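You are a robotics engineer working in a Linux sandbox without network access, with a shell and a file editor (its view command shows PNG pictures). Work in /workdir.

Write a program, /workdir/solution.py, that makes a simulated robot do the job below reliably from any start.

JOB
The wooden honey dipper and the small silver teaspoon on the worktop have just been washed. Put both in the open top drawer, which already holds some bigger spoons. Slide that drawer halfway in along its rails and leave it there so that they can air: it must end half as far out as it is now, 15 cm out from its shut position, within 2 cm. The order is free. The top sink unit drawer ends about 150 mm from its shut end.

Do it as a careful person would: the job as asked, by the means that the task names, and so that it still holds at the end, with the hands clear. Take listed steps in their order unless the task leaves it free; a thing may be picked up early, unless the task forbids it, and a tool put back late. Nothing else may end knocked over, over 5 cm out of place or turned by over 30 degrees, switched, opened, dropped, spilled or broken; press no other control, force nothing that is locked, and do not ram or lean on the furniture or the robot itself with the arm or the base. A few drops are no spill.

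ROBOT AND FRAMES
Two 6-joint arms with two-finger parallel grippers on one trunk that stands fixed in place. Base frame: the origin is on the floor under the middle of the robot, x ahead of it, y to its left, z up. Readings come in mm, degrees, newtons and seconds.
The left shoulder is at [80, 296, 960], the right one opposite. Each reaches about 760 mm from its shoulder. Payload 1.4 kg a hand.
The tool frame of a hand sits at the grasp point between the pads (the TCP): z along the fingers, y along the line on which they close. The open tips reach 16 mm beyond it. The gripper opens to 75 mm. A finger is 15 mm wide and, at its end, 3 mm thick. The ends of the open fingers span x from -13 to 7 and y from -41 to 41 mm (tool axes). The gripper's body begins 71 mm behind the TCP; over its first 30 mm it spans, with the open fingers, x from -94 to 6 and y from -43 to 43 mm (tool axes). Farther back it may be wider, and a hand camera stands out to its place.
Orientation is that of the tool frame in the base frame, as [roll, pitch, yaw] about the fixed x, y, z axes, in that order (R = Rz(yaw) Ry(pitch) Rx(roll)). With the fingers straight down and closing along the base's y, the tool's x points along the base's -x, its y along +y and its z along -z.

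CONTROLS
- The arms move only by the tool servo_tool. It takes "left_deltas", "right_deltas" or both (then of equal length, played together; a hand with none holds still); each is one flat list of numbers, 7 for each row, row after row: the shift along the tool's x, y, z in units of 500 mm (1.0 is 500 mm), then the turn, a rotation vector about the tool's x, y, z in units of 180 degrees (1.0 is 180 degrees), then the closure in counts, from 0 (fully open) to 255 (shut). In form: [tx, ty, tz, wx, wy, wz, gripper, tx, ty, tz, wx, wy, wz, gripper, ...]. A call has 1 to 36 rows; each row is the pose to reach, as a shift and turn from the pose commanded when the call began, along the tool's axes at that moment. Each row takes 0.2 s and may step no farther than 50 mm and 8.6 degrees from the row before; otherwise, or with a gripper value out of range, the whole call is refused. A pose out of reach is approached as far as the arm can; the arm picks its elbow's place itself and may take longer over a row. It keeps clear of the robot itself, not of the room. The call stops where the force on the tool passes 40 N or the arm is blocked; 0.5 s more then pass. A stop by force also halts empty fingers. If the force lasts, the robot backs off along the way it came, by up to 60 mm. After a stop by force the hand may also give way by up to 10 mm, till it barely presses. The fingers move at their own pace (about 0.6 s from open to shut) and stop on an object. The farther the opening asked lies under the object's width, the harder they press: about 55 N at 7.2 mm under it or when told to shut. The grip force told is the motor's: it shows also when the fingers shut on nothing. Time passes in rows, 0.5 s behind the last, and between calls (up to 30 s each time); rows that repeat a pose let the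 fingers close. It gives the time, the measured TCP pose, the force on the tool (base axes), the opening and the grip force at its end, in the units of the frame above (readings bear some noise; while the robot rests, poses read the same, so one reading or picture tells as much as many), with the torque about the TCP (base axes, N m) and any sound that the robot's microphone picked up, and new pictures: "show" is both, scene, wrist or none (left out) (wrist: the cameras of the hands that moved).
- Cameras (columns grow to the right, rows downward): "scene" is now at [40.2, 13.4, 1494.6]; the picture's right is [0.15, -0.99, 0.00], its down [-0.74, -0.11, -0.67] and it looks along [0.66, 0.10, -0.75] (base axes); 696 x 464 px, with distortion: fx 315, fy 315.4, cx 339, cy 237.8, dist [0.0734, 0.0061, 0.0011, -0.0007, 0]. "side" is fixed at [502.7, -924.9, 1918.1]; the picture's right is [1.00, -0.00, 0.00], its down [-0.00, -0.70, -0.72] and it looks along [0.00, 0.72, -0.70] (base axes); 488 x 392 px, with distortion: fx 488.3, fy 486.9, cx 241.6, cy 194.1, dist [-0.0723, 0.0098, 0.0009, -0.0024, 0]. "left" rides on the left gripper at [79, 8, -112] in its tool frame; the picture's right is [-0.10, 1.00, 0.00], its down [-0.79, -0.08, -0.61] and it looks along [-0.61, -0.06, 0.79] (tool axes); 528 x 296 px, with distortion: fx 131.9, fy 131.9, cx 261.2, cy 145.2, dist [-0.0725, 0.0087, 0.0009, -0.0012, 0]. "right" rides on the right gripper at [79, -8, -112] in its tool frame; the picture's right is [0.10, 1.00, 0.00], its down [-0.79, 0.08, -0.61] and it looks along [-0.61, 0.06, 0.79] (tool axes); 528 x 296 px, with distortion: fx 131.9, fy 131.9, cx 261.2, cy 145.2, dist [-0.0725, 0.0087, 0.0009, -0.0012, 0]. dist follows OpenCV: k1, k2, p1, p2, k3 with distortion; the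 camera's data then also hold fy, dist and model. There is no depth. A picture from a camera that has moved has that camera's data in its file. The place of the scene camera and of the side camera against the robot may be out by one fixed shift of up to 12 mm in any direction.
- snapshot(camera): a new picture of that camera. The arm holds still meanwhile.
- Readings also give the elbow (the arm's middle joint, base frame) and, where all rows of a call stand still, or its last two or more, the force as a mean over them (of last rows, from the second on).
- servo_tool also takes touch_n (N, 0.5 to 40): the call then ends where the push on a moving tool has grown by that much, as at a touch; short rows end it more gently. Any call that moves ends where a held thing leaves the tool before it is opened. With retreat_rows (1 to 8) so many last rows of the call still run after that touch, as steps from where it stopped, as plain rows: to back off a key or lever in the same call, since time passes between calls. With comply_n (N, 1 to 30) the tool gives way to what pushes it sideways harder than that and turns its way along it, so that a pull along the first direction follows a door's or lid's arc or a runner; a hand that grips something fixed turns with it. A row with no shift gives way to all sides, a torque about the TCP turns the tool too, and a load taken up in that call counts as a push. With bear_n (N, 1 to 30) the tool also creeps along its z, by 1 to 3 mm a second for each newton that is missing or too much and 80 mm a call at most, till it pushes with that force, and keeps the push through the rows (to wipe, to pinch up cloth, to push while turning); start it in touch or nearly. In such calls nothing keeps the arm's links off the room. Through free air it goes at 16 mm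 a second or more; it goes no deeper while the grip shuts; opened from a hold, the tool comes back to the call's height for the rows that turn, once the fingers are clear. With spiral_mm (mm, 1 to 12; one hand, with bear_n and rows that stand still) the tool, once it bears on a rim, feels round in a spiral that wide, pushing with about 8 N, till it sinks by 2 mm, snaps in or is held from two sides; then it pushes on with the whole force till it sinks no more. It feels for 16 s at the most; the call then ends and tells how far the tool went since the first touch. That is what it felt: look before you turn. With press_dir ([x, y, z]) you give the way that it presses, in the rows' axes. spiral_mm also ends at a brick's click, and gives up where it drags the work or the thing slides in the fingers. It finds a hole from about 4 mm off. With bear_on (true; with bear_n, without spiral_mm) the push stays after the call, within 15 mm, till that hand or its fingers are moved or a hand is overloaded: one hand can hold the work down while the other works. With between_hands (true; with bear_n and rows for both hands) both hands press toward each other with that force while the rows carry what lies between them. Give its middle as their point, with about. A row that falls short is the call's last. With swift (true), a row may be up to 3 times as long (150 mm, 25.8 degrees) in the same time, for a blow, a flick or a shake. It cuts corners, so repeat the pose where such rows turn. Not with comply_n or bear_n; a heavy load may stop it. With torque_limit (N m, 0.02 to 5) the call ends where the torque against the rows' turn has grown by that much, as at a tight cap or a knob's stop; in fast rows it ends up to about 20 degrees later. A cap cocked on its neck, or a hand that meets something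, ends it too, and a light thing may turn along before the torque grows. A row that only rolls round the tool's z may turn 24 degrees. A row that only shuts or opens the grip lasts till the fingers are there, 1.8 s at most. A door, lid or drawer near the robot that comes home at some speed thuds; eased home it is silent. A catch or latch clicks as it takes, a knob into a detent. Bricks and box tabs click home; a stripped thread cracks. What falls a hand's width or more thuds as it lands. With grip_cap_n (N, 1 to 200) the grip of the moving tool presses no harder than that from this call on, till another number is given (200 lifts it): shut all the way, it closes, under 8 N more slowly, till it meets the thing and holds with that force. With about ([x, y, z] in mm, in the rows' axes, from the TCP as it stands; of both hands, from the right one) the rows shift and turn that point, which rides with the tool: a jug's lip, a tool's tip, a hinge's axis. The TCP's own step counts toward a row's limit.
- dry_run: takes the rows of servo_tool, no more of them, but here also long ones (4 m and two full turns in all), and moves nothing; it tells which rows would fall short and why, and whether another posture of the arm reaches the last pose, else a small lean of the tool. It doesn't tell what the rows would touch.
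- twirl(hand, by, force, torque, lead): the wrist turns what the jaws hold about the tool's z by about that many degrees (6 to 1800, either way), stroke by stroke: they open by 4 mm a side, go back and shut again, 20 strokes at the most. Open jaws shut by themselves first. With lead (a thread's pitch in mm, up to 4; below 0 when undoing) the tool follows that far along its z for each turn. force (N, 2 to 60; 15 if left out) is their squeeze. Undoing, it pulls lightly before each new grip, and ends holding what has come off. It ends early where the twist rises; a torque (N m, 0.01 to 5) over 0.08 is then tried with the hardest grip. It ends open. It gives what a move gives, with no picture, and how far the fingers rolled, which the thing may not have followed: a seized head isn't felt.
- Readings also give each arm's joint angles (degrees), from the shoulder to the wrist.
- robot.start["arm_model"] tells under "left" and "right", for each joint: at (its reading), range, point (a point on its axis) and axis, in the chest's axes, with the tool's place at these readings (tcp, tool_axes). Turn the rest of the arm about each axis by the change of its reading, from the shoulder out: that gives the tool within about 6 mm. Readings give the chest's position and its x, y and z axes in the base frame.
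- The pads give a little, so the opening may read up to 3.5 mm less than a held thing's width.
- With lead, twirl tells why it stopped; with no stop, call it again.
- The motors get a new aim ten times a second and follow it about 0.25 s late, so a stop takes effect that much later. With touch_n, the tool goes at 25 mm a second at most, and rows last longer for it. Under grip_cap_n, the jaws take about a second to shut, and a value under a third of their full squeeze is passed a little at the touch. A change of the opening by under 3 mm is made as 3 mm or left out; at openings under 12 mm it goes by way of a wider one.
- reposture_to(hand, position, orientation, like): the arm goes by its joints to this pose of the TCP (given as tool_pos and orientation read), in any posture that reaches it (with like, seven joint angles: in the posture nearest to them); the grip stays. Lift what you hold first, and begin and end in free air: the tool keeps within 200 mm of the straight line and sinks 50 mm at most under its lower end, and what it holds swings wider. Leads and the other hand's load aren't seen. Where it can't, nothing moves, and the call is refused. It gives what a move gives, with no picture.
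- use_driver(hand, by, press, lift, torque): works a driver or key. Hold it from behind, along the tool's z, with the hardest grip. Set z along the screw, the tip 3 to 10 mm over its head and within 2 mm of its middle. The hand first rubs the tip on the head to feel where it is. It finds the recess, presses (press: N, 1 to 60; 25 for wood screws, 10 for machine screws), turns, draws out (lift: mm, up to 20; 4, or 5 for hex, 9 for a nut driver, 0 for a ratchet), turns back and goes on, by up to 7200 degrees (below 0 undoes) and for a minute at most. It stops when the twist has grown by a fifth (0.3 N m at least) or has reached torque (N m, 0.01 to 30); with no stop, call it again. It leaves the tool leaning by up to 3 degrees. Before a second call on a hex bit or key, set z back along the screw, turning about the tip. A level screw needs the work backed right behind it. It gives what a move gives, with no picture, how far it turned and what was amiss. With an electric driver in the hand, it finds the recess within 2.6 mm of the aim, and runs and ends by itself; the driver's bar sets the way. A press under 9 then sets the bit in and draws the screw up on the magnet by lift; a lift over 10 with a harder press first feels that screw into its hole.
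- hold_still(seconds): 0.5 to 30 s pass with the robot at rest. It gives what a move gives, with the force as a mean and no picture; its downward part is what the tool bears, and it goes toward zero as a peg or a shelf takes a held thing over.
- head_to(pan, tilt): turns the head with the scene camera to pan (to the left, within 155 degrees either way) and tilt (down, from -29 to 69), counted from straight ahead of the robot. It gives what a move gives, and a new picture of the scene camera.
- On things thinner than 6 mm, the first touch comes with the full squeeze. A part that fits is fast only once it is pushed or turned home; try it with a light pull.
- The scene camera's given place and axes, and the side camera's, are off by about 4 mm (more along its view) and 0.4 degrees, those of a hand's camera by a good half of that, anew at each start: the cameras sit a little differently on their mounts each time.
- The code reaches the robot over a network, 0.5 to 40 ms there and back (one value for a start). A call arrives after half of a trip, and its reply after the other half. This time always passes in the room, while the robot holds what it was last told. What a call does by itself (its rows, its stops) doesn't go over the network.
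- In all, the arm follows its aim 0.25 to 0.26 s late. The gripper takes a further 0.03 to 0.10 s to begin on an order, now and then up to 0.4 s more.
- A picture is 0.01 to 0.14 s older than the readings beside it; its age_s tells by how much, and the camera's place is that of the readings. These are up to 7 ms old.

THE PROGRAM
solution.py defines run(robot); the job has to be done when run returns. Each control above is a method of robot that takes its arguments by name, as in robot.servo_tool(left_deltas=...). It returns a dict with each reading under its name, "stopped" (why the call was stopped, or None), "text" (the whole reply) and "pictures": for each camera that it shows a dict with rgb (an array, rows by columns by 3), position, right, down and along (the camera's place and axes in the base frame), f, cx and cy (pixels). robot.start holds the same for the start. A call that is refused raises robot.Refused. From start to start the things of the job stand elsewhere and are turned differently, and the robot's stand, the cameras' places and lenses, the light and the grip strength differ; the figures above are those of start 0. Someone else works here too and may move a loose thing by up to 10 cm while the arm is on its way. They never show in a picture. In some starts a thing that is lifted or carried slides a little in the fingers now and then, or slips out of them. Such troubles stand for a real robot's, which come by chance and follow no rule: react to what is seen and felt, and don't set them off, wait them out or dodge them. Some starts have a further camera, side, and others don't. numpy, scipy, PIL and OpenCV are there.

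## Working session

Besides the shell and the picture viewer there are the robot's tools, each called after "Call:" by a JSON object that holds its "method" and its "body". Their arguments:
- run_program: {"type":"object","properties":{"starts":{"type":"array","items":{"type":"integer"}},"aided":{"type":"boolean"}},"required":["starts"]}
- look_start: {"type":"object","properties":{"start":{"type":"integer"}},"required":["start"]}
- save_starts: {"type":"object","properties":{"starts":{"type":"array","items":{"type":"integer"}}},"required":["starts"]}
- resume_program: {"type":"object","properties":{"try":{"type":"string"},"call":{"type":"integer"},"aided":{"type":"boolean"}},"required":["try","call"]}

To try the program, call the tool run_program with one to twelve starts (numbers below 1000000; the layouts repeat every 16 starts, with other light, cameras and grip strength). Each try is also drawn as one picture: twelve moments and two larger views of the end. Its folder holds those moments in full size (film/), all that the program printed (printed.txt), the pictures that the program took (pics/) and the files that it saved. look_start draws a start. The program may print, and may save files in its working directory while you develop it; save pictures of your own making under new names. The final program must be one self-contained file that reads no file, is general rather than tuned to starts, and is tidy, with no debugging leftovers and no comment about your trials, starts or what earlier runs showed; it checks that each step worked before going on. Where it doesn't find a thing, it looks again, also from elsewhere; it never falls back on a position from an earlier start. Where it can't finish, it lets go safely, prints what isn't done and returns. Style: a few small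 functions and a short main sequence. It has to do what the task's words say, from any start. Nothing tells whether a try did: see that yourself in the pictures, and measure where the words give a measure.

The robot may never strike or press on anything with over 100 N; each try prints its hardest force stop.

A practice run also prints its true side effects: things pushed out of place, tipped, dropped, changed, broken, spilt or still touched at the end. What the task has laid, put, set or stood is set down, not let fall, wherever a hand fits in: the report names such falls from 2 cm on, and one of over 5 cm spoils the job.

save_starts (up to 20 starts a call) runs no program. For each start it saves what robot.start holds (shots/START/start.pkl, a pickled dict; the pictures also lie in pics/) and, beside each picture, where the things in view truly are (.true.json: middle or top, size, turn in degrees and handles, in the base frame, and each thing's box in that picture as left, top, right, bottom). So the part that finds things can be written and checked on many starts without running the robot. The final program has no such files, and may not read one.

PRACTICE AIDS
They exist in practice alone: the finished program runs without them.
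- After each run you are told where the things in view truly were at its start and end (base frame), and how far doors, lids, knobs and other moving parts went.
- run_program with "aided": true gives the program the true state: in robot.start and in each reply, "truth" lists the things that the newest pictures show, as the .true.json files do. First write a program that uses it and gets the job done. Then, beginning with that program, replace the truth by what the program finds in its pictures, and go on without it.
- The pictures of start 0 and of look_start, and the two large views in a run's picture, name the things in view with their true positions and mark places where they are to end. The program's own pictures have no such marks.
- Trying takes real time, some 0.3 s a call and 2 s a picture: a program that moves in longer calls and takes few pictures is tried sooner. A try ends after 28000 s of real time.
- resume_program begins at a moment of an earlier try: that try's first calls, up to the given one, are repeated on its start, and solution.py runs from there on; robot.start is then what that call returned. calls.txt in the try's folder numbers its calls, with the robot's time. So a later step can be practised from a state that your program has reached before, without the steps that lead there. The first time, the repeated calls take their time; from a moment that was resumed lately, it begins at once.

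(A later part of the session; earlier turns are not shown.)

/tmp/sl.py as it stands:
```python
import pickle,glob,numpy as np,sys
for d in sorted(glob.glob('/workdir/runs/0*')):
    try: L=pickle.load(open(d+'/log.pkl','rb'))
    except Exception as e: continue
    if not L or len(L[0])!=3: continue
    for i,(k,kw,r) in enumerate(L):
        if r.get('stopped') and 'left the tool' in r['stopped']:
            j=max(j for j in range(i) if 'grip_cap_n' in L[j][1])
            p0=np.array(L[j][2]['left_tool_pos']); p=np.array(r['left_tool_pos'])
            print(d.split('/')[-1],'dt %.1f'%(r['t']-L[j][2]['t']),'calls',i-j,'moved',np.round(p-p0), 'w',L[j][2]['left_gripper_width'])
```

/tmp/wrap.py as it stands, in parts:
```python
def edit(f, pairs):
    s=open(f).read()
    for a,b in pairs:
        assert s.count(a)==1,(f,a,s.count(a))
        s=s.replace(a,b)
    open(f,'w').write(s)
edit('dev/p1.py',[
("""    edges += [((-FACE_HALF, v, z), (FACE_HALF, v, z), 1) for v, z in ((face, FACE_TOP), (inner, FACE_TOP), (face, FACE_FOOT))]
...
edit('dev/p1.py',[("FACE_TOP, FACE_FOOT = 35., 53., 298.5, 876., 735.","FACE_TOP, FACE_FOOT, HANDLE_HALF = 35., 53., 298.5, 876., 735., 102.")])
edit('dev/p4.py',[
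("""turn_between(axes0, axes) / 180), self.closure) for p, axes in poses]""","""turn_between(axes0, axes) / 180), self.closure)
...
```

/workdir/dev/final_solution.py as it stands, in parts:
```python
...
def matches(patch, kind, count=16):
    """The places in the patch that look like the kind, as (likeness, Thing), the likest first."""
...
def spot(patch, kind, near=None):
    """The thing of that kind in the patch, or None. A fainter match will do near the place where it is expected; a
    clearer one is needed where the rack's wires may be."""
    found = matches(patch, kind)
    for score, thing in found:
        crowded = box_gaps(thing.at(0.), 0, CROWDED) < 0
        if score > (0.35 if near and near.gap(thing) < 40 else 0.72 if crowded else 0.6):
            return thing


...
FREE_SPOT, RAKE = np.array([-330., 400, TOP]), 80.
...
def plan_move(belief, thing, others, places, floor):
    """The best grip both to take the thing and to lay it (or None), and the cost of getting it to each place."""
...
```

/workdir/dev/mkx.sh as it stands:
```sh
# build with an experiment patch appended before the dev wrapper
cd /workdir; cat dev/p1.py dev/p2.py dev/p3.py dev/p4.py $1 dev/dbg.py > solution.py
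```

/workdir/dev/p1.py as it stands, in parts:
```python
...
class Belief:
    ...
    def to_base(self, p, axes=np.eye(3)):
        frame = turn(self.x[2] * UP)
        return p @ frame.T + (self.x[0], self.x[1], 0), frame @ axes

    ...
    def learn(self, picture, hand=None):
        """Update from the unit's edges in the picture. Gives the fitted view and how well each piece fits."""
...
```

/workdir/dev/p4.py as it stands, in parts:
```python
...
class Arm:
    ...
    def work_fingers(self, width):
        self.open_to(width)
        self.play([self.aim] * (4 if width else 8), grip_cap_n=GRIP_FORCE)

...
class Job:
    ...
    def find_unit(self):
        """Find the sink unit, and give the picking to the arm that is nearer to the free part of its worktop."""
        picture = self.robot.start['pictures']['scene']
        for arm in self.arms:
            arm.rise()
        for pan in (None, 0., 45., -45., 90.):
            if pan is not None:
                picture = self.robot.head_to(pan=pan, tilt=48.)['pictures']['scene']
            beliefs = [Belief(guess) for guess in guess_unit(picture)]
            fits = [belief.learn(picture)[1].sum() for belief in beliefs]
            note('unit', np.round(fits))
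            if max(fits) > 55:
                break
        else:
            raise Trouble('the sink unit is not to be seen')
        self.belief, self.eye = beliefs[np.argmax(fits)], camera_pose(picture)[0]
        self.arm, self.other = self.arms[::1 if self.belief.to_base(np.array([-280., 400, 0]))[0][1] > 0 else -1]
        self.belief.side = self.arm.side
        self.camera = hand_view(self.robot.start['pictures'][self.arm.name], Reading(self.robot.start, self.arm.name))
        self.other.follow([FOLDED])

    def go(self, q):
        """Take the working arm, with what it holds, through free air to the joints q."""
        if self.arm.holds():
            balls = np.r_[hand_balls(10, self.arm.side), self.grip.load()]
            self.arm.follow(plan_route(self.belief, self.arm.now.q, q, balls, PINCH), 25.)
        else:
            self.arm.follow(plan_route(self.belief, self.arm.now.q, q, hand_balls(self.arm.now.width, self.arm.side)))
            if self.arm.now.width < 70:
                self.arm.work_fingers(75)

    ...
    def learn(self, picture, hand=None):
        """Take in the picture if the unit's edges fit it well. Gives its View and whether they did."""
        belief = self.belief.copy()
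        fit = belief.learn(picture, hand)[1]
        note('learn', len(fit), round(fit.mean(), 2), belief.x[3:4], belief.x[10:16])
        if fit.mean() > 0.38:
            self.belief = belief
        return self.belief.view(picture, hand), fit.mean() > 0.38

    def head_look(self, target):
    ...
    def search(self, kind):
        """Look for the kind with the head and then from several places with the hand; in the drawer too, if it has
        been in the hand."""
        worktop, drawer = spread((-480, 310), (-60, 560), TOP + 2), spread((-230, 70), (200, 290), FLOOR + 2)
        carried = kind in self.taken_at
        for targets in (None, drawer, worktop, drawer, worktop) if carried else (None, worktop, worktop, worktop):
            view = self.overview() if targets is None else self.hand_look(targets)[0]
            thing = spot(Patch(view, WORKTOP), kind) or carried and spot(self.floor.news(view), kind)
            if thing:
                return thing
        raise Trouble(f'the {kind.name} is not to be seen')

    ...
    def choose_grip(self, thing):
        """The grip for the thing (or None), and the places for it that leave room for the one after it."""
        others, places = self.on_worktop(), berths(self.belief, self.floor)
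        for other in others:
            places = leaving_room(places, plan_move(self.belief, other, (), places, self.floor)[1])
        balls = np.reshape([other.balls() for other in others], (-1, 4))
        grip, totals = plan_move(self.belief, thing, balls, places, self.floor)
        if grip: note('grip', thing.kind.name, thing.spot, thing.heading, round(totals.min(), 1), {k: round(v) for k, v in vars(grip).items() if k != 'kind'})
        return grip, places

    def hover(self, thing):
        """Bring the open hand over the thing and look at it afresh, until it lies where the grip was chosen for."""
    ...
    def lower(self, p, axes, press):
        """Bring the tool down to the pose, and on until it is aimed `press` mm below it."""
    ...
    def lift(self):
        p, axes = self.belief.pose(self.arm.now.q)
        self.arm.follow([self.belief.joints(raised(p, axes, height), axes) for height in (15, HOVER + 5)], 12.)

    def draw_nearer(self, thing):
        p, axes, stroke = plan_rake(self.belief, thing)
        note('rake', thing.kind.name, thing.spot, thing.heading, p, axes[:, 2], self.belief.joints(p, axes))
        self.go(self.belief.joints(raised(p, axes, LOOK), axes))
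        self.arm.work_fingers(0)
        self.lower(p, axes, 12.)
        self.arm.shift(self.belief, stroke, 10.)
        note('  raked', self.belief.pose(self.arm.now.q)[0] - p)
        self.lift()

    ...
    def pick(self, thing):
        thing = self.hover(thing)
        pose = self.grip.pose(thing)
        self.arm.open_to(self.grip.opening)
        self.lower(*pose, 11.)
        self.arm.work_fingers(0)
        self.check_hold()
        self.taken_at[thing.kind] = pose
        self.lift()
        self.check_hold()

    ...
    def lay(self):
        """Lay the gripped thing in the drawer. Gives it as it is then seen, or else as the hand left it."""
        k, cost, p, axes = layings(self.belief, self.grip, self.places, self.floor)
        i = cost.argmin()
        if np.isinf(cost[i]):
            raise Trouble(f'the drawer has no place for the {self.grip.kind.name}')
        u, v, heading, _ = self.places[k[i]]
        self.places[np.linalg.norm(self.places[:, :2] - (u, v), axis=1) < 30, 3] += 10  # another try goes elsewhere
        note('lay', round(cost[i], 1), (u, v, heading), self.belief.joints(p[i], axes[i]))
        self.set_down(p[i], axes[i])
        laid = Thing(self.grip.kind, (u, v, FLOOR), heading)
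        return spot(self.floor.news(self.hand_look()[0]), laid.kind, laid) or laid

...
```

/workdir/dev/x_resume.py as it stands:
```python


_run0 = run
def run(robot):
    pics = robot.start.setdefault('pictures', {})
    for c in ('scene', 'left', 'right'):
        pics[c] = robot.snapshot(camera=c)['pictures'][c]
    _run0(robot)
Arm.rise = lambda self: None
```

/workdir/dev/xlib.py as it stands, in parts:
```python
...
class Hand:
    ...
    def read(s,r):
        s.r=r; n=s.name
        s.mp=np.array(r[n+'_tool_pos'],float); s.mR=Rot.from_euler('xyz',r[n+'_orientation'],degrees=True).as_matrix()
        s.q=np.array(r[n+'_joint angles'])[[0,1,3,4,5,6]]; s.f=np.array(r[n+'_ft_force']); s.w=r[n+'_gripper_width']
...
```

Call:
{"method": "run_program", "body": {"starts": [128,144,160,176,130,146,162,134,150,166,135,151]}}

```text
start 128: the program ran to its end; ended at 137 s after 65 calls; force stops 0; side effects: none; picture: runs/020_start128/film.png
truly, at the start (base frame, mm): honey dipper middle [616.0, 77.0, 922.0], turned 139.0 degrees; top sink unit drawer inside top [756.0, -62.0, 768.0], turned -45.0 degrees; teaspoon middle [511.0, 252.0, 917.0], turned 95.0 degrees; top sink unit drawer middle [709.0, -109.0, 787.0], slid to 300.0 (shut 0.0, open 475.0); spoon middle [537.0, 0.0, 776.0], turned 48.0 degrees; spoon middle [587.0, -35.0, 776.0], turned 43.0 degrees
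truly, at the end (base frame, mm): honey dipper middle [745.0, 16.0, 779.0], turned 178.0 degrees; teaspoon middle [647.0, 68.0, 775.0], turned -138.0 degrees; top sink unit drawer middle [815.0, -4.0, 787.0], slid to 151.1 (shut 0.0, open 475.0); tap spout middle [566.0, 778.0, 1182.0], turned to 0.0 degrees (shut 0.0, open 60.0); washing-up liquid middle [839.0, 542.0, 1019.0], turned -45.0 degrees; cap of the washing-up liquid middle [839.0, 542.0, 1126.0], turned -45.0 degrees; tap lever middle [663.0, 791.0, 982.0], turned to 0.0 degrees (shut 0.0, open 40.0); spray bottle trigger middle [870.0, 455.0, 1135.0], turned to -0.0 degrees (shut 0.0, open 20.0); spray bottle middle [896.0, 430.0, 1045.0], turned -45.0 degrees
truly, parts that move: top sink unit drawer slides from 0 (shut) to 475 (open) mm: 300 at the start, 151.1 to 300 on the way, 151.1 at the end; second sink unit drawer slides from 0 (shut) to 475 (open) mm: 0 at the start, 0 to 0 on the way, 0 at the end; spray bottle trigger turns from 0 (shut) to 20 (open) degrees: -0 at the start, -0 to -0 on the way, -0 at the end; tap spout turns from 0 (shut) to 60 (open) degrees: 0 at the start, 0 to 0 on the way, 0 at the end; tap lever turns from 0 (shut) to 40 (open) degrees: 0 at the start, 0 to 0 on the way, 0 at the end
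The drawer stands 151 mm out.
honey dipper: done
teaspoon: done
drawer: done

start 144: the program ran to its end; ended at 135 s after 64 calls; force stops 0; side effects: none; picture: runs/020_start144/film.png
truly, at the start (base frame, mm): honey dipper middle [616.0, 77.0, 922.0], turned 139.0 degrees; top sink unit drawer inside top [756.0, -62.0, 768.0], turned -45.0 degrees; teaspoon middle [511.0, 252.0, 917.0], turned 95.0 degrees; top sink unit drawer middle [709.0, -109.0, 787.0], slid to 300.0 (shut 0.0, open 475.0); spoon middle [537.0, 0.0, 776.0], turned 48.0 degrees; spoon middle [587.0, -35.0, 776.0], turned 43.0 degrees
truly, at the end (base frame, mm): honey dipper middle [759.0, 29.0, 778.0], turned -180.0 degrees; top sink unit drawer inside top [861.0, 43.0, 768.0], turned -45.0 degrees; teaspoon middle [709.0, -34.0, 775.0], turned 174.0 degrees; top sink unit drawer middle [814.0, -4.0, 787.0], slid to 152.1 (shut 0.0, open 475.0); tap spout middle [566.0, 778.0, 1182.0], turned to 0.0 degrees (shut 0.0, open 60.0)
truly, parts that move: top sink unit drawer slides from 0 (shut) to 475 (open) mm: 300 at the start, 152.1 to 300 on the way, 152.1 at the end; second sink unit drawer slides from 0 (shut) to 475 (open) mm: 0 at the start, 0 to 0 on the way, 0 at the end; third sink unit drawer slides from 0 (shut) to 475 (open) mm: 0 at the start, 0 to 0 on the way, 0 at the end; spray bottle trigger turns from 0 (shut) to 20 (open) degrees: -0 at the start, -0 to -0 on the way, -0 at the end; tap spout turns from 0 (shut) to 60 (open) degrees: 0 at the start, 0 to 0 on the way, 0 at the end
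The drawer stands 152 mm out.
honey dipper: done
teaspoon: done
drawer: done

start 160: the program ran to its end; ended at 135 s after 65 calls; force stops 0; side effects: none; picture: runs/020_start160/film.png
truly, at the start (base frame, mm): honey dipper middle [616.0, 77.0, 922.0], turned 139.0 degrees; top sink unit drawer inside top [756.0, -62.0, 768.0], turned -45.0 degrees; teaspoon middle [511.0, 252.0, 917.0], turned 95.0 degrees; top sink unit drawer middle [709.0, -109.0, 787.0], slid to 300.0 (shut 0.0, open 475.0); spoon middle [537.0, 0.0, 776.0], turned 48.0 degrees; spoon middle [587.0, -35.0, 776.0], turned 43.0 degrees
truly, at the end (base frame, mm): honey dipper middle [749.0, 16.0, 779.0], turned -179.0 degrees; teaspoon middle [644.0, 63.0, 775.0], turned -138.0 degrees; top sink unit drawer middle [814.0, -4.0, 787.0], slid to 151.8 (shut 0.0, open 475.0); tap spout middle [566.0, 778.0, 1182.0], turned to 0.0 degrees (shut 0.0, open 60.0); washing-up liquid middle [839.0, 542.0, 1019.0], turned -45.0 degrees; cap of the washing-up liquid middle [839.0, 542.0, 1126.0], turned -45.0 degrees; tap lever middle [663.0, 791.0, 982.0], turned to 0.0 degrees (shut 0.0, open 40.0); spray bottle trigger middle [870.0, 455.0, 1135.0], turned to -0.0 degrees (shut 0.0, open 20.0); spray bottle middle [896.0, 430.0, 1045.0], turned -45.0 degrees
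truly, parts that move: top sink unit drawer slides from 0 (shut) to 475 (open) mm: 300 at the start, 151.8 to 300 on the way, 151.8 at the end; second sink unit drawer slides from 0 (shut) to 475 (open) mm: 0 at the start, 0 to 0 on the way, 0 at the end; spray bottle trigger turns from 0 (shut) to 20 (open) degrees: -0 at the start, -0 to -0 on the way, -0 at the end; tap spout turns from 0 (shut) to 60 (open) degrees: 0 at the start, 0 to 0 on the way, 0 at the end; tap lever turns from 0 (shut) to 40 (open) degrees: 0 at the start, 0 to 0 on the way, 0 at the end
The drawer stands 151 mm out.
honey dipper: done
teaspoon: done
drawer: done

start 176: the program ran to its end; ended at 135 s after 63 calls; force stops 0; side effects: none; picture: runs/020_start176/film.png
truly, at the start (base frame, mm): honey dipper middle [616.0, 77.0, 922.0], turned 139.0 degrees; top sink unit drawer inside top [756.0, -62.0, 768.0], turned -45.0 degrees; teaspoon middle [511.0, 252.0, 917.0], turned 95.0 degrees; top sink unit drawer middle [709.0, -109.0, 787.0], slid to 300.0 (shut 0.0, open 475.0); spoon middle [537.0, 0.0, 776.0], turned 48.0 degrees; spoon middle [587.0, -35.0, 776.0], turned 43.0 degrees
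truly, at the end (base frame, mm): honey dipper middle [749.0, 16.0, 779.0], turned -179.0 degrees; teaspoon middle [648.0, 66.0, 775.0], turned -139.0 degrees; top sink unit drawer middle [816.0, -2.0, 787.0], slid to 149.5 (shut 0.0, open 475.0); tap spout middle [566.0, 778.0, 1182.0], turned to 0.0 degrees (shut 0.0, open 60.0); washing-up liquid middle [839.0, 542.0, 1019.0], turned -45.0 degrees; cap of the washing-up liquid middle [839.0, 542.0, 1126.0], turned -45.0 degrees; tap lever middle [663.0, 791.0, 982.0], turned to 0.0 degrees (shut 0.0, open 40.0); spray bottle trigger middle [870.0, 455.0, 1135.0], turned to -0.0 degrees (shut 0.0, open 20.0); spray bottle middle [896.0, 430.0, 1045.0], turned -45.0 degrees
truly, parts that move: top sink unit drawer slides from 0 (shut) to 475 (open) mm: 300 at the start, 149.5 to 300 on the way, 149.5 at the end; second sink unit drawer slides from 0 (shut) to 475 (open) mm: 0 at the start, 0 to 0 on the way, 0 at the end; spray bottle trigger turns from 0 (shut) to 20 (open) degrees: -0 at the start, -0 to -0 on the way, -0 at the end; tap spout turns from 0 (shut) to 60 (open) degrees: 0 at the start, 0 to 0 on the way, 0 at the end; tap lever turns from 0 (shut) to 40 (open) degrees: 0 at the start, 0 to 0 on the way, 0 at the end
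The drawer stands 150 mm out.
honey dipper: done
teaspoon: done
drawer: done

start 130: the program ran to its end; ended at 213 s after 92 calls; force stops 0; side effects: none; picture: runs/020_start130/film.png
truly, at the start (base frame, mm): honey dipper middle [662.0, 105.0, 922.0], turned 123.0 degrees; top sink unit drawer inside top [756.0, -62.0, 768.0], turned -45.0 degrees; teaspoon middle [626.0, 262.0, 917.0], turned -23.0 degrees; top sink unit drawer middle [709.0, -109.0, 787.0], slid to 300.0 (shut 0.0, open 475.0); spoon middle [537.0, 0.0, 776.0], turned 48.0 degrees; spoon middle [587.0, -35.0, 776.0], turned 43.0 degrees
truly, at the end (base frame, mm): honey dipper middle [709.0, -22.0, 773.0], turned 97.0 degrees; teaspoon middle [755.0, -37.0, 775.0], turned -91.0 degrees; top sink unit drawer middle [815.0, -4.0, 787.0], slid to 151.0 (shut 0.0, open 475.0); tap spout middle [566.0, 778.0, 1182.0], turned to 0.0 degrees (shut 0.0, open 60.0); tap lever middle [663.0, 791.0, 982.0], turned to 0.0 degrees (shut 0.0, open 40.0); washing-up liquid middle [837.0, 603.0, 1019.0], turned -45.0 degrees; cap of the washing-up liquid middle [837.0, 603.0, 1126.0], turned -45.0 degrees; spray bottle trigger middle [868.0, 516.0, 1135.0], turned to -0.0 degrees (shut 0.0, open 20.0); spray bottle middle [893.0, 490.0, 1045.0], turned -45.0 degrees
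truly, parts that move: top sink unit drawer slides from 0 (shut) to 475 (open) mm: 300 at the start, 151 to 300 on the way, 151 at the end; second sink unit drawer slides from 0 (shut) to 475 (open) mm: 0 at the start, 0 to 0 on the way, 0 at the end; tap spout turns from 0 (shut) to 60 (open) degrees: 0 at the start, 0 to 0 on the way, 0 at the end; tap lever turns from 0 (shut) to 40 (open) degrees: 0 at the start, 0 to 0 on the way, 0 at the end; spray bottle trigger turns from 0 (shut) to 20 (open) degrees: -0 at the start, -0 to -0 on the way, -0 at the end
The drawer stands 152 mm out.
honey dipper: done
teaspoon: done
drawer: done

start 146: the program ran to its end; ended at 134 s after 62 calls; force stops 0; side effects: none; picture: runs/020_start146/film.png
truly, at the start (base frame, mm): honey dipper middle [662.0, 105.0, 922.0], turned 123.0 degrees; top sink unit drawer inside top [756.0, -62.0, 768.0], turned -45.0 degrees; teaspoon middle [626.0, 262.0, 917.0], turned -23.0 degrees; top sink unit drawer middle [709.0, -109.0, 787.0], slid to 300.0 (shut 0.0, open 475.0); spoon middle [537.0, 0.0, 776.0], turned 48.0 degrees; spoon middle [587.0, -35.0, 776.0], turned 43.0 degrees
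truly, at the end (base frame, mm): honey dipper middle [711.0, -14.0, 779.0], turned 94.0 degrees; teaspoon middle [757.0, -36.0, 775.0], turned -90.0 degrees; top sink unit drawer middle [815.0, -3.0, 787.0], slid to 150.7 (shut 0.0, open 475.0); tap spout middle [566.0, 778.0, 1182.0], turned to 0.0 degrees (shut 0.0, open 60.0); tap lever middle [663.0, 791.0, 982.0], turned to 0.0 degrees (shut 0.0, open 40.0); washing-up liquid middle [837.0, 603.0, 1019.0], turned -45.0 degrees; cap of the washing-up liquid middle [837.0, 603.0, 1126.0], turned -45.0 degrees; spray bottle trigger middle [868.0, 516.0, 1135.0], turned to -0.0 degrees (shut 0.0, open 20.0); spray bottle middle [893.0, 490.0, 1045.0], turned -45.0 degrees
truly, parts that move: top sink unit drawer slides from 0 (shut) to 475 (open) mm: 300 at the start, 150.7 to 300 on the way, 150.7 at the end; second sink unit drawer slides from 0 (shut) to 475 (open) mm: 0 at the start, 0 to 0 on the way, 0 at the end; spray bottle trigger turns from 0 (shut) to 20 (open) degrees: -0 at the start, -0 to -0 on the way, -0 at the end; tap spout turns from 0 (shut) to 60 (open) degrees: 0 at the start, 0 to 0 on the way, 0 at the end; tap lever turns from 0 (shut) to 40 (open) degrees: 0 at the start, 0 to 0 on the way, 0 at the end
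The drawer stands 151 mm out.
honey dipper: done
teaspoon: done
drawer: done

start 162: the program ran to its end; ended at 166 s after 80 calls; force stops 0; side effects: none; picture: runs/020_start162/film.png
truly, at the start (base frame, mm): honey dipper middle [662.0, 105.0, 922.0], turned 123.0 degrees; top sink unit drawer inside top [756.0, -62.0, 768.0], turned -45.0 degrees; teaspoon middle [626.0, 262.0, 917.0], turned -23.0 degrees; top sink unit drawer middle [709.0, -109.0, 787.0], slid to 300.0 (shut 0.0, open 475.0); spoon middle [537.0, 0.0, 776.0], turned 48.0 degrees; spoon middle [587.0, -35.0, 776.0], turned 43.0 degrees
truly, at the end (base frame, mm): honey dipper middle [731.0, -49.0, 776.0], turned 147.0 degrees; top sink unit drawer inside top [861.0, 43.0, 768.0], turned -45.0 degrees; teaspoon middle [744.0, 21.0, 775.0], turned -1.0 degrees; top sink unit drawer middle [814.0, -4.0, 787.0], slid to 151.4 (shut 0.0, open 475.0); tap spout middle [566.0, 778.0, 1182.0], turned to 0.0 degrees (shut 0.0, open 60.0); tap lever middle [663.0, 791.0, 982.0], turned to 0.0 degrees (shut 0.0, open 40.0); washing-up liquid middle [837.0, 603.0, 1019.0], turned -45.0 degrees; cap of the washing-up liquid middle [837.0, 603.0, 1126.0], turned -45.0 degrees; spray bottle trigger middle [868.0, 516.0, 1135.0], turned to -0.0 degrees (shut 0.0, open 20.0); spray bottle middle [893.0, 490.0, 1045.0], turned -45.0 degrees
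truly, parts that move: top sink unit drawer slides from 0 (shut) to 475 (open) mm: 300 at the start, 151.4 to 300 on the way, 151.4 at the end; spray bottle trigger turns from 0 (shut) to 20 (open) degrees: -0 at the start, -0 to -0 on the way, -0 at the end; second sink unit drawer slides from 0 (shut) to 475 (open) mm: 0 at the start, 0 to 0 on the way, 0 at the end; tap spout turns from 0 (shut) to 60 (open) degrees: 0 at the start, 0 to 0 on the way, 0 at the end; tap lever turns from 0 (shut) to 40 (open) degrees: 0 at the start, 0 to 0 on the way, 0 at the end
The drawer stands 152 mm out.
honey dipper: done
teaspoon: done
drawer: done

start 134: the program ran to its end; ended at 136 s after 62 calls; force stops 0; side effects: none; picture: runs/020_start134/film.png
truly, at the start (base frame, mm): honey dipper middle [618.0, 130.0, 922.0], turned 20.0 degrees; top sink unit drawer inside top [756.0, -62.0, 768.0], turned -45.0 degrees; teaspoon middle [576.0, 325.0, 917.0], turned -94.0 degrees; top sink unit drawer middle [709.0, -109.0, 787.0], slid to 300.0 (shut 0.0, open 475.0); spoon middle [537.0, 0.0, 776.0], turned 48.0 degrees; spoon middle [587.0, -35.0, 776.0], turned 43.0 degrees
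truly, at the end (base frame, mm): honey dipper middle [711.0, 2.0, 779.0], turned -90.0 degrees; teaspoon middle [645.0, 62.0, 775.0], turned -152.0 degrees; top sink unit drawer middle [815.0, -3.0, 787.0], slid to 149.8 (shut 0.0, open 475.0); tap spout middle [566.0, 778.0, 1182.0], turned to 0.0 degrees (shut 0.0, open 60.0); tap lever middle [663.0, 791.0, 982.0], turned to 0.0 degrees (shut 0.0, open 40.0); washing-up liquid middle [842.0, 598.0, 1019.0], turned -45.0 degrees; cap of the washing-up liquid middle [842.0, 598.0, 1126.0], turned -45.0 degrees; spray bottle trigger middle [873.0, 510.0, 1135.0], turned to -0.0 degrees (shut 0.0, open 20.0); spray bottle middle [899.0, 484.0, 1045.0], turned -45.0 degrees
truly, parts that move: top sink unit drawer slides from 0 (shut) to 475 (open) mm: 300 at the start, 149.8 to 300 on the way, 149.8 at the end; second sink unit drawer slides from 0 (shut) to 475 (open) mm: 0 at the start, 0 to 0 on the way, 0 at the end; spray bottle trigger turns from 0 (shut) to 20 (open) degrees: -0 at the start, -0 to -0 on the way, -0 at the end; tap spout turns from 0 (shut) to 60 (open) degrees: 0 at the start, 0 to 0 on the way, 0 at the end; tap lever turns from 0 (shut) to 40 (open) degrees: 0 at the start, 0 to 0 on the way, 0 at the end
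The drawer stands 151 mm out.
honey dipper: done
teaspoon: done
drawer: done

start 150: the program ran to its end; ended at 145 s after 68 calls; force stops 0; side effects: none; picture: runs/020_start150/film.png
truly, at the start (base frame, mm): honey dipper middle [618.0, 130.0, 922.0], turned 20.0 degrees; top sink unit drawer inside top [756.0, -62.0, 768.0], turned -45.0 degrees; teaspoon middle [576.0, 325.0, 917.0], turned -94.0 degrees; top sink unit drawer middle [709.0, -109.0, 787.0], slid to 300.0 (shut 0.0, open 475.0); spoon middle [537.0, 0.0, 776.0], turned 48.0 degrees; spoon middle [587.0, -35.0, 776.0], turned 43.0 degrees
truly, at the end (base frame, mm): honey dipper middle [723.0, -5.0, 779.0], turned -90.0 degrees; teaspoon middle [674.0, -26.0, 775.0], turned 75.0 degrees; top sink unit drawer middle [815.0, -3.0, 787.0], slid to 150.8 (shut 0.0, open 475.0); tap spout middle [566.0, 778.0, 1182.0], turned to 0.0 degrees (shut 0.0, open 60.0); tap lever middle [663.0, 791.0, 982.0], turned to 0.0 degrees (shut 0.0, open 40.0); washing-up liquid middle [842.0, 598.0, 1019.0], turned -45.0 degrees; cap of the washing-up liquid middle [842.0, 598.0, 1126.0], turned -45.0 degrees; spray bottle trigger middle [873.0, 510.0, 1135.0], turned to -0.0 degrees (shut 0.0, open 20.0); spray bottle middle [899.0, 484.0, 1045.0], turned -45.0 degrees
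truly, parts that move: top sink unit drawer slides from 0 (shut) to 475 (open) mm: 300 at the start, 150.8 to 300 on the way, 150.8 at the end; second sink unit drawer slides from 0 (shut) to 475 (open) mm: 0 at the start, 0 to 0 on the way, 0 at the end; tap spout turns from 0 (shut) to 60 (open) degrees: 0 at the start, 0 to 0 on the way, 0 at the end; tap lever turns from 0 (shut) to 40 (open) degrees: 0 at the start, 0 to 0 on the way, 0 at the end; spray bottle trigger turns from 0 (shut) to 20 (open) degrees: -0 at the start, -0 to -0 on the way, -0 at the end
The drawer stands 151 mm out.
honey dipper: done
teaspoon: done
drawer: done

start 166: the program ran to its end; ended at 139 s after 66 calls; force stops 0; side effects: none; picture: runs/020_start166/film.png
truly, at the start (base frame, mm): honey dipper middle [618.0, 130.0, 922.0], turned 20.0 degrees; top sink unit drawer inside top [756.0, -62.0, 768.0], turned -45.0 degrees; teaspoon middle [576.0, 325.0, 917.0], turned -94.0 degrees; top sink unit drawer middle [709.0, -109.0, 787.0], slid to 300.0 (shut 0.0, open 475.0); spoon middle [537.0, 0.0, 776.0], turned 48.0 degrees; spoon middle [587.0, -35.0, 776.0], turned 43.0 degrees
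truly, at the end (base frame, mm): honey dipper middle [721.0, -3.0, 778.0], turned -89.0 degrees; teaspoon middle [640.0, 67.0, 775.0], turned -136.0 degrees; top sink unit drawer middle [815.0, -3.0, 787.0], slid to 150.7 (shut 0.0, open 475.0); tap spout middle [566.0, 778.0, 1182.0], turned to 0.0 degrees (shut 0.0, open 60.0); tap lever middle [663.0, 791.0, 982.0], turned to 0.0 degrees (shut 0.0, open 40.0); washing-up liquid middle [842.0, 598.0, 1019.0], turned -45.0 degrees; cap of the washing-up liquid middle [842.0, 598.0, 1126.0], turned -45.0 degrees; spray bottle trigger middle [873.0, 510.0, 1135.0], turned to -0.0 degrees (shut 0.0, open 20.0); spray bottle middle [899.0, 484.0, 1045.0], turned -45.0 degrees
truly, parts that move: top sink unit drawer slides from 0 (shut) to 475 (open) mm: 300 at the start, 150.7 to 300 on the way, 150.7 at the end; second sink unit drawer slides from 0 (shut) to 475 (open) mm: 0 at the start, 0 to 0 on the way, 0 at the end; tap spout turns from 0 (shut) to 60 (open) degrees: 0 at the start, 0 to 0 on the way, 0 at the end; tap lever turns from 0 (shut) to 40 (open) degrees: 0 at the start, 0 to 0 on the way, 0 at the end; spray bottle trigger turns from 0 (shut) to 20 (open) degrees: -0 at the start, -0 to -0 on the way, -0 at the end
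The drawer stands 151 mm out.
honey dipper: done
teaspoon: done
drawer: done

start 135: the program ran to its end; ended at 182 s after 79 calls; force stops 0; side effects: none; picture: runs/020_start135/film.png
truly, at the start (base frame, mm): honey dipper middle [701.0, 132.0, 922.0], turned -142.0 degrees; top sink unit drawer inside top [756.0, -62.0, 768.0], turned -45.0 degrees; teaspoon middle [559.0, 237.0, 917.0], turned -32.0 degrees; top sink unit drawer middle [709.0, -109.0, 787.0], slid to 300.0 (shut 0.0, open 475.0); spoon middle [537.0, 0.0, 776.0], turned 48.0 degrees; spoon middle [587.0, -35.0, 776.0], turned 43.0 degrees
truly, at the end (base frame, mm): honey dipper middle [754.0, 21.0, 774.0], turned 176.0 degrees; top sink unit drawer inside top [862.0, 44.0, 768.0], turned -45.0 degrees; teaspoon middle [726.0, -35.0, 775.0], turned -16.0 degrees; top sink unit drawer middle [815.0, -3.0, 787.0], slid to 150.5 (shut 0.0, open 475.0); tap spout middle [566.0, 778.0, 1182.0], turned to 0.0 degrees (shut 0.0, open 60.0); tap lever middle [663.0, 791.0, 982.0], turned to 0.0 degrees (shut 0.0, open 40.0); washing-up liquid middle [895.0, 544.0, 1019.0], turned -45.0 degrees
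truly, parts that move: top sink unit drawer slides from 0 (shut) to 475 (open) mm: 300 at the start, 150.5 to 300 on the way, 150.5 at the end; second sink unit drawer slides from 0 (shut) to 475 (open) mm: 0 at the start, 0 to 0 on the way, 0 at the end; tap spout turns from 0 (shut) to 60 (open) degrees: 0 at the start, 0 to 0 on the way, 0 at the end; tap lever turns from 0 (shut) to 40 (open) degrees: 0 at the start, 0 to 0 on the way, 0 at the end
The drawer stands 151 mm out.
honey dipper: done
teaspoon: done
drawer: done

start 151: the program ran to its end; ended at 164 s after 79 calls; force stops 0; side effects: none; picture: runs/020_start151/film.png
truly, at the start (base frame, mm): honey dipper middle [701.0, 132.0, 922.0], turned -142.0 degrees; top sink unit drawer inside top [756.0, -62.0, 768.0], turned -45.0 degrees; teaspoon middle [559.0, 237.0, 917.0], turned -32.0 degrees; top sink unit drawer middle [709.0, -109.0, 787.0], slid to 300.0 (shut 0.0, open 475.0); spoon middle [537.0, 0.0, 776.0], turned 48.0 degrees; spoon middle [587.0, -35.0, 776.0], turned 43.0 degrees
truly, at the end (base frame, mm): honey dipper middle [753.0, 19.0, 779.0], turned 176.0 degrees; top sink unit drawer inside top [862.0, 44.0, 768.0], turned -45.0 degrees; teaspoon middle [722.0, -35.0, 775.0], turned -16.0 degrees; top sink unit drawer middle [815.0, -3.0, 787.0], slid to 150.8 (shut 0.0, open 475.0); tap spout middle [566.0, 778.0, 1182.0], turned to 0.0 degrees (shut 0.0, open 60.0); tap lever middle [663.0, 791.0, 982.0], turned to 0.0 degrees (shut 0.0, open 40.0); washing-up liquid middle [895.0, 544.0, 1019.0], turned -45.0 degrees
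truly, parts that move: top sink unit drawer slides from 0 (shut) to 475 (open) mm: 300 at the start, 150.8 to 300 on the way, 150.8 at the end; second sink unit drawer slides from 0 (shut) to 475 (open) mm: 0 at the start, 0 to 0 on the way, 0 at the end; tap spout turns from 0 (shut) to 60 (open) degrees: 0 at the start, 0 to 0 on the way, 0 at the end; tap lever turns from 0 (shut) to 40 (open) degrees: 0 at the start, 0 to 0 on the way, 0 at the end
The drawer stands 151 mm out.
honey dipper: done
teaspoon: done
drawer: done
```

```bash
cd /workdir && python3 dev/sum.py '020_*' | grep -E "!!|RAKE|SHORT|TRACE|^0" | cut -c1-260; python3 /tmp/sl.py | grep ^020
```

```text
020_start128: hW1.05 tW1.02
020_start130: hW1.04 tW0.95
  [13] hon (-184,414,296) c49 s10 k-54 p50 r-10 hW0.88 >(-176,407,291) z7/-13 w0.0 !![21] the honey dipper is not in the hand hW0.98
  [26] RAKE hon (-155,426,114) z3/-14 raked(-67,-12,6) !![36] the honey dipper lies too far for a grip hW0.99
020_start134: hW1.06 tW0.83
020_start135: hW1.07 tW0.70
  [13] RAKE hon (-143,369,280) z1/-14 raked(-66,15,6) !![23] the honey dipper lies too far for a grip hW1.11
020_start144: hW1.07 tW1.12 fit0.39
020_start146: hW1.19 tW0.82
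020_start150: hW0.65 tW0.41
020_start151: hW1.04 tW0.79
  [30] tea (-354,380,13) c21 s-5 k0 p40 r0 tW0.71 >(-356,380,11) z0/-13 w6.1 !![42] (row 7 the held thing left the tool tW0.65
020_start160: hW1.06 tW1.05
020_start162: hW1.04 tW0.78
  [30] tea (-323,448,21) c11 s-5 k0 p35 r0 tW0.77 >(-329,444,21) z-2/-12 w5.8 w5.8 lay c9 (-72,210,45) !![45] (row 7 the held thing left the tool tW0.78
020_start166: hW0.93 tW0.50
020_start176: hW0.99 tW0.98
020_start151 dt 1.8 calls 1 moved [-16.  10.  41.] w 6.1
020_start162 dt 4.6 calls 2 moved [  14. -121.   54.] w 5.8
```

```bash
cd /workdir && python3 dev/sum.py '020_start150' '020_start130' '020_start166' | cut -c1-240; python3 - <<'EOF'
import cv2
a=cv2.imread('/workdir/runs/020_start150/pics/006_scene.png')
cv2.imwrite('/workdir/view/s150.png',cv2.resize(a[120:330,160:460],None,fx=2.5,fy=2.5,interpolation=cv2.INTER_CUBIC))
EOF
```

```text
020_start150: hW0.65 tW0.41
  [11] hon (-230,349,65) c9 s10 k-9 p40 r-5 hW1.09 >(-230,354,64) z0/-13 w6.2 w6.2 lay c6 (-60,170,315) w6.2 z5/-3 w6.2 hD1.09 tW0.36 tW1.04
  [34] tea (-403,453,310) c19 s-5 k-18 p35 r-5 fit0.0 tW0.96 >(-394,446,308) z-0/-12 w4.9 w4.9 lay c14 (-84,130,120) w4.9 z2/-4 w4.6 tD0.36 hW0.06 tW0.37
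  push 101 144 150 149
020_start130: hW1.04 tW0.95
  [11] hon (-184,357,168) c21 s10 k9 p45 r5 hW0.78 >(-184,414,296)
  [13] hon (-184,414,296) c49 s10 k-54 p50 r-10 hW0.88 >(-176,407,291) z7/-13 w0.0 !![21] the honey dipper is not in the hand hW0.98
  [26] RAKE hon (-155,426,114) z3/-14 raked(-67,-12,6) !![36] the honey dipper lies too far for a grip hW0.99
  [40] hon (-214,409,135) c35 s10 k54 p45 r0 hW0.92 >(-214,412,136) z-0/-13 w6.7 w6.7 lay c17 (-60,150,135) w6.7 z4/-3 w6.7 hD1.18
  [58] tea (-323,440,22) c24 s-5 k0 p40 r0 tW0.94 >(-327,445,22) z-1/-13 w5.5 w5.5 lay c21 (-24,170,315) w5.5 z3/-4 w5.5 tD0.33 hW0.00 tW0.40
  push 108 145 149 148
020_start166: hW0.93 tW0.50
  [11] hon (-230,353,64) c9 s10 k-9 p40 r-5 hW1.13 >(-231,353,64) z-1/-13 w6.3 w6.3 lay c5 (-60,170,315) w6.3 z3/-4 w6.3 hD1.06 tW0.54 tW0.83
  [34] tea (-407,455,311) c24 s-5 k-9 p-15 r10 tW0.83 >(-400,454,309) z-1/-12 w5.6 w5.6 lay c20 (-168,170,270) w5.6 z2/-2 w5.6 tD0.33 hW0.00 tW0.35
  push 96 144 150 149
```

View /workdir/view/s150.png

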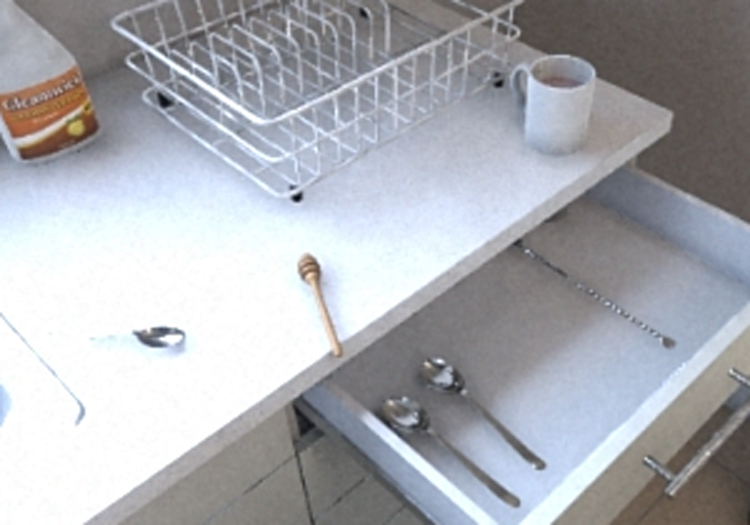

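```bash
cd /workdir && cat > /tmp/e2.py <<'EOF'
exec(open('/tmp/wrap.py').read().split("edit('dev/p1.py'")[0])
edit('dev/p4.py',[
("""        for targets in (None, drawer, worktop, drawer, worktop) if carried else (None, worktop, worktop, worktop):
""","""        for targets in [None] + 2 * [worktop, drawer if carried else worktop]:
"""),
("""in the drawer too, if it has
        been in the hand.""","""in the drawer too, if the
        fingers have been at it."""),
("""        self.arm.work_fingers(0)
        self.lower(p, axes, 12.)""","""        self.arm.work_fingers(2)
        self.lower(p, axes, 12.)"""),
("""    def draw_nearer(self, thing):
""","""    def draw_nearer(self, thing):
        \"\"\"Draw a thing that lies too far for a grip towards the arm with the fingertips.\"\"\"
"""),
("""        thing = self.hover(thing)
        pose = self.grip.pose(thing)
""","""        \"\"\"Take the thing off the worktop.\"\"\"
        thing = self.hover(thing)
        pose = self.taken_at[thing.kind] = self.grip.pose(thing)
"""),
("""        self.taken_at[thing.kind] = pose
        self.lift()""","""        self.lift()"""),
("# another try goes elsewhere","# after a mishap, go elsewhere"),
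("through free air to the joints q.","through free air to the joints q; an empty hand opens there."),
("""        fit = belief.learn(picture, hand)[1]
""","""        fit = belief.learn(picture, hand)[1]
        fitted = fit.mean() > 0.38
"""),
("        if fit.mean() > 0.38:\n","        if fitted:\n"),
("hand), fit.mean() > 0.38\n","hand), fitted\n"),
("self.belief.to_base(np.array([-280., 400, 0]))","self.belief.to_base(FREE_SPOT)"),
])
EOF
python3 /tmp/e2.py && cat > dev/final.py <<'EOF'
import re,ast,collections
src=''.join(open(f'/workdir/dev/p{i}.py').read() for i in (1,2,3,4))
src=''.join(l for l in src.splitlines(True) if not re.search(r'\bnote\(',l))
for a,b in [("""        grip, totals = plan_move(self.belief, thing, balls, places, self.floor)
        return grip, places
""","""        return plan_move(self.belief, thing, balls, places, self.floor)[0], places
"""),("""        fit = belief.learn(picture, hand)[1]
        fitted = fit.mean() > 0.38
""","""        fitted = belief.learn(picture, hand)[1].mean() > 0.38
"""),("""    found = matches(patch, kind)
    for score, thing in found:
""","""    for score, thing in matches(patch, kind):
""")]:
    assert src.count(a)==1,a
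    src=src.replace(a,b)
open('/workdir/dev/final_solution.py','w').write(src)
t=ast.parse(src); words=collections.Counter(re.findall(r'\w+',src))
names={n.name for n in ast.walk(t) if isinstance(n,(ast.FunctionDef,ast.ClassDef))}|{n.id for n in ast.walk(t) if isinstance(n,ast.Name) and isinstance(n.ctx,ast.Store)}|{n.attr for n in ast.walk(t) if isinstance(n,ast.Attribute) and isinstance(n.ctx,ast.Store)}
print('used once:',[n for n in names if words[n]==1])
for f in ast.walk(t):
    if isinstance(f,ast.FunctionDef):
        st={n.id for n in ast.walk(f) if isinstance(n,ast.Name) and isinstance(n.ctx,ast.Store)}|{a.arg for a in f.args.args}
        ld={n.id for n in ast.walk(f) if isinstance(n,ast.Name) and isinstance(n.ctx,ast.Load)}
        if st-ld-{'_','self'}: print(f.name,'unused',st-ld)
print('long:',[i+1 for i,l in enumerate(src.split('\n')) if len(l)>120], 'lines',src.count('\n'))
EOF
python3 dev/final.py; sh dev/mkx.sh dev/x_resume.py
```

```text
used once: ['run']
long: [] lines 1200
```

Call:
{"method": "resume_program", "body": {"try": "014_start55", "call": 15, "aided": true}}

```text
start 55: the program ran to its end; ended at 228 s after 79 calls; force stops 0; side effects: none; picture: runs/021_start55/film.png
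truly, at the start (base frame, mm): honey dipper middle [701.0, 132.0, 922.0], turned -142.0 degrees; top sink unit drawer inside top [756.0, -62.0, 768.0], turned -45.0 degrees; teaspoon middle [559.0, 237.0, 917.0], turned -32.0 degrees; top sink unit drawer middle [709.0, -109.0, 787.0], slid to 300.0 (shut 0.0, open 475.0); spoon middle [537.0, 0.0, 776.0], turned 48.0 degrees; spoon middle [587.0, -35.0, 776.0], turned 43.0 degrees
truly, at the end (base frame, mm): honey dipper middle [712.0, -21.0, 776.0], turned 97.0 degrees; top sink unit drawer inside top [862.0, 44.0, 768.0], turned -45.0 degrees; teaspoon middle [599.0, -3.0, 775.0], turned -51.0 degrees; top sink unit drawer middle [815.0, -3.0, 787.0], slid to 150.1 (shut 0.0, open 475.0); tap spout middle [566.0, 778.0, 1182.0], turned to 0.0 degrees (shut 0.0, open 60.0); tap lever middle [663.0, 791.0, 982.0], turned to 0.0 degrees (shut 0.0, open 40.0)
truly, parts that move: top sink unit drawer slides from 0 (shut) to 475 (open) mm: 300 at the start, 150.1 to 300 on the way, 150.1 at the end; tap spout turns from 0 (shut) to 60 (open) degrees: 0 at the start, 0 to 0 on the way, 0 at the end; tap lever turns from 0 (shut) to 40 (open) degrees: 0 at the start, 0 to 0 on the way, 0 at the end; second sink unit drawer slides from 0 (shut) to 475 (open) mm: 0 at the start, 0 to 0 on the way, 0 at the end; spray bottle trigger turns from 0 (shut) to 20 (open) degrees: -0 at the start, -0 to -0 on the way, -0 at the end
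The drawer stands 150 mm out.
honey dipper: done
teaspoon: done
drawer: done
```

```bash
cd /workdir && python3 dev/sum.py '021_*' | cut -c1-240
```

```text
021_start55: hW0.90 tW0.99
  [12] RAKE hon (-105,402,307) z5/-14 raked(-72,-3,7) !![20] the honey dipper lies too far for a grip hW0.95
  [23] RAKE hon (-168,396,294) z4/-14 raked(-73,3,8) !![31] the honey dipper lies too far for a grip hW0.95
  [34] hon (-231,396,266) c25 s10 k-9 p50 r-5 hW0.90 >(-231,389,266) z2/-13 w6.3 w6.3 lay c20 (-60,150,135) w6.3 z10/-4 w6.3 hD1.20
  [49] tea (-352,378,13) c24 s-20 k0 p35 r0 tW0.83 >(-353,381,11) z-0/-12 w6.3 w6.3 lay c19 (-156,90,0) w5.9 z7/-3 w5.9 tD0.27 hW0.02 tW0.22
  push 103 145 150 150
```

```bash
cd /workdir && cp dev/final_solution.py solution.py && grep -nE "note|pickle|open\(|truth|#" solution.py | cut -c1-140; python3 -c "import solution; print(solution.run)"; rm -rf __pycache__
```

```text
25:# ---------------------------------------------------------------- the sink unit
67:# ---------------------------------------------------------------- geometry and kinematics
149:# ---------------------------------------------------------------- pictures and the fit of the unit's edges
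389:# ---------------------------------------------------------------- the two things, and finding them
560:# ---------------------------------------------------------------- keeping clear
690:# ---------------------------------------------------------------- choosing where to grip and where to lay down
864:# ---------------------------------------------------------------- moving an arm
935:# ---------------------------------------------------------------- the job
1107:        self.places[np.linalg.norm(self.places[:, :2] - (u, v), axis=1) < 30, 3] += 10  # after a mishap, go elsewhere
1123:        """Take note of any thing that the head still sees on the worktop."""
<function run at 0x7f72a1a1b2e0>
```

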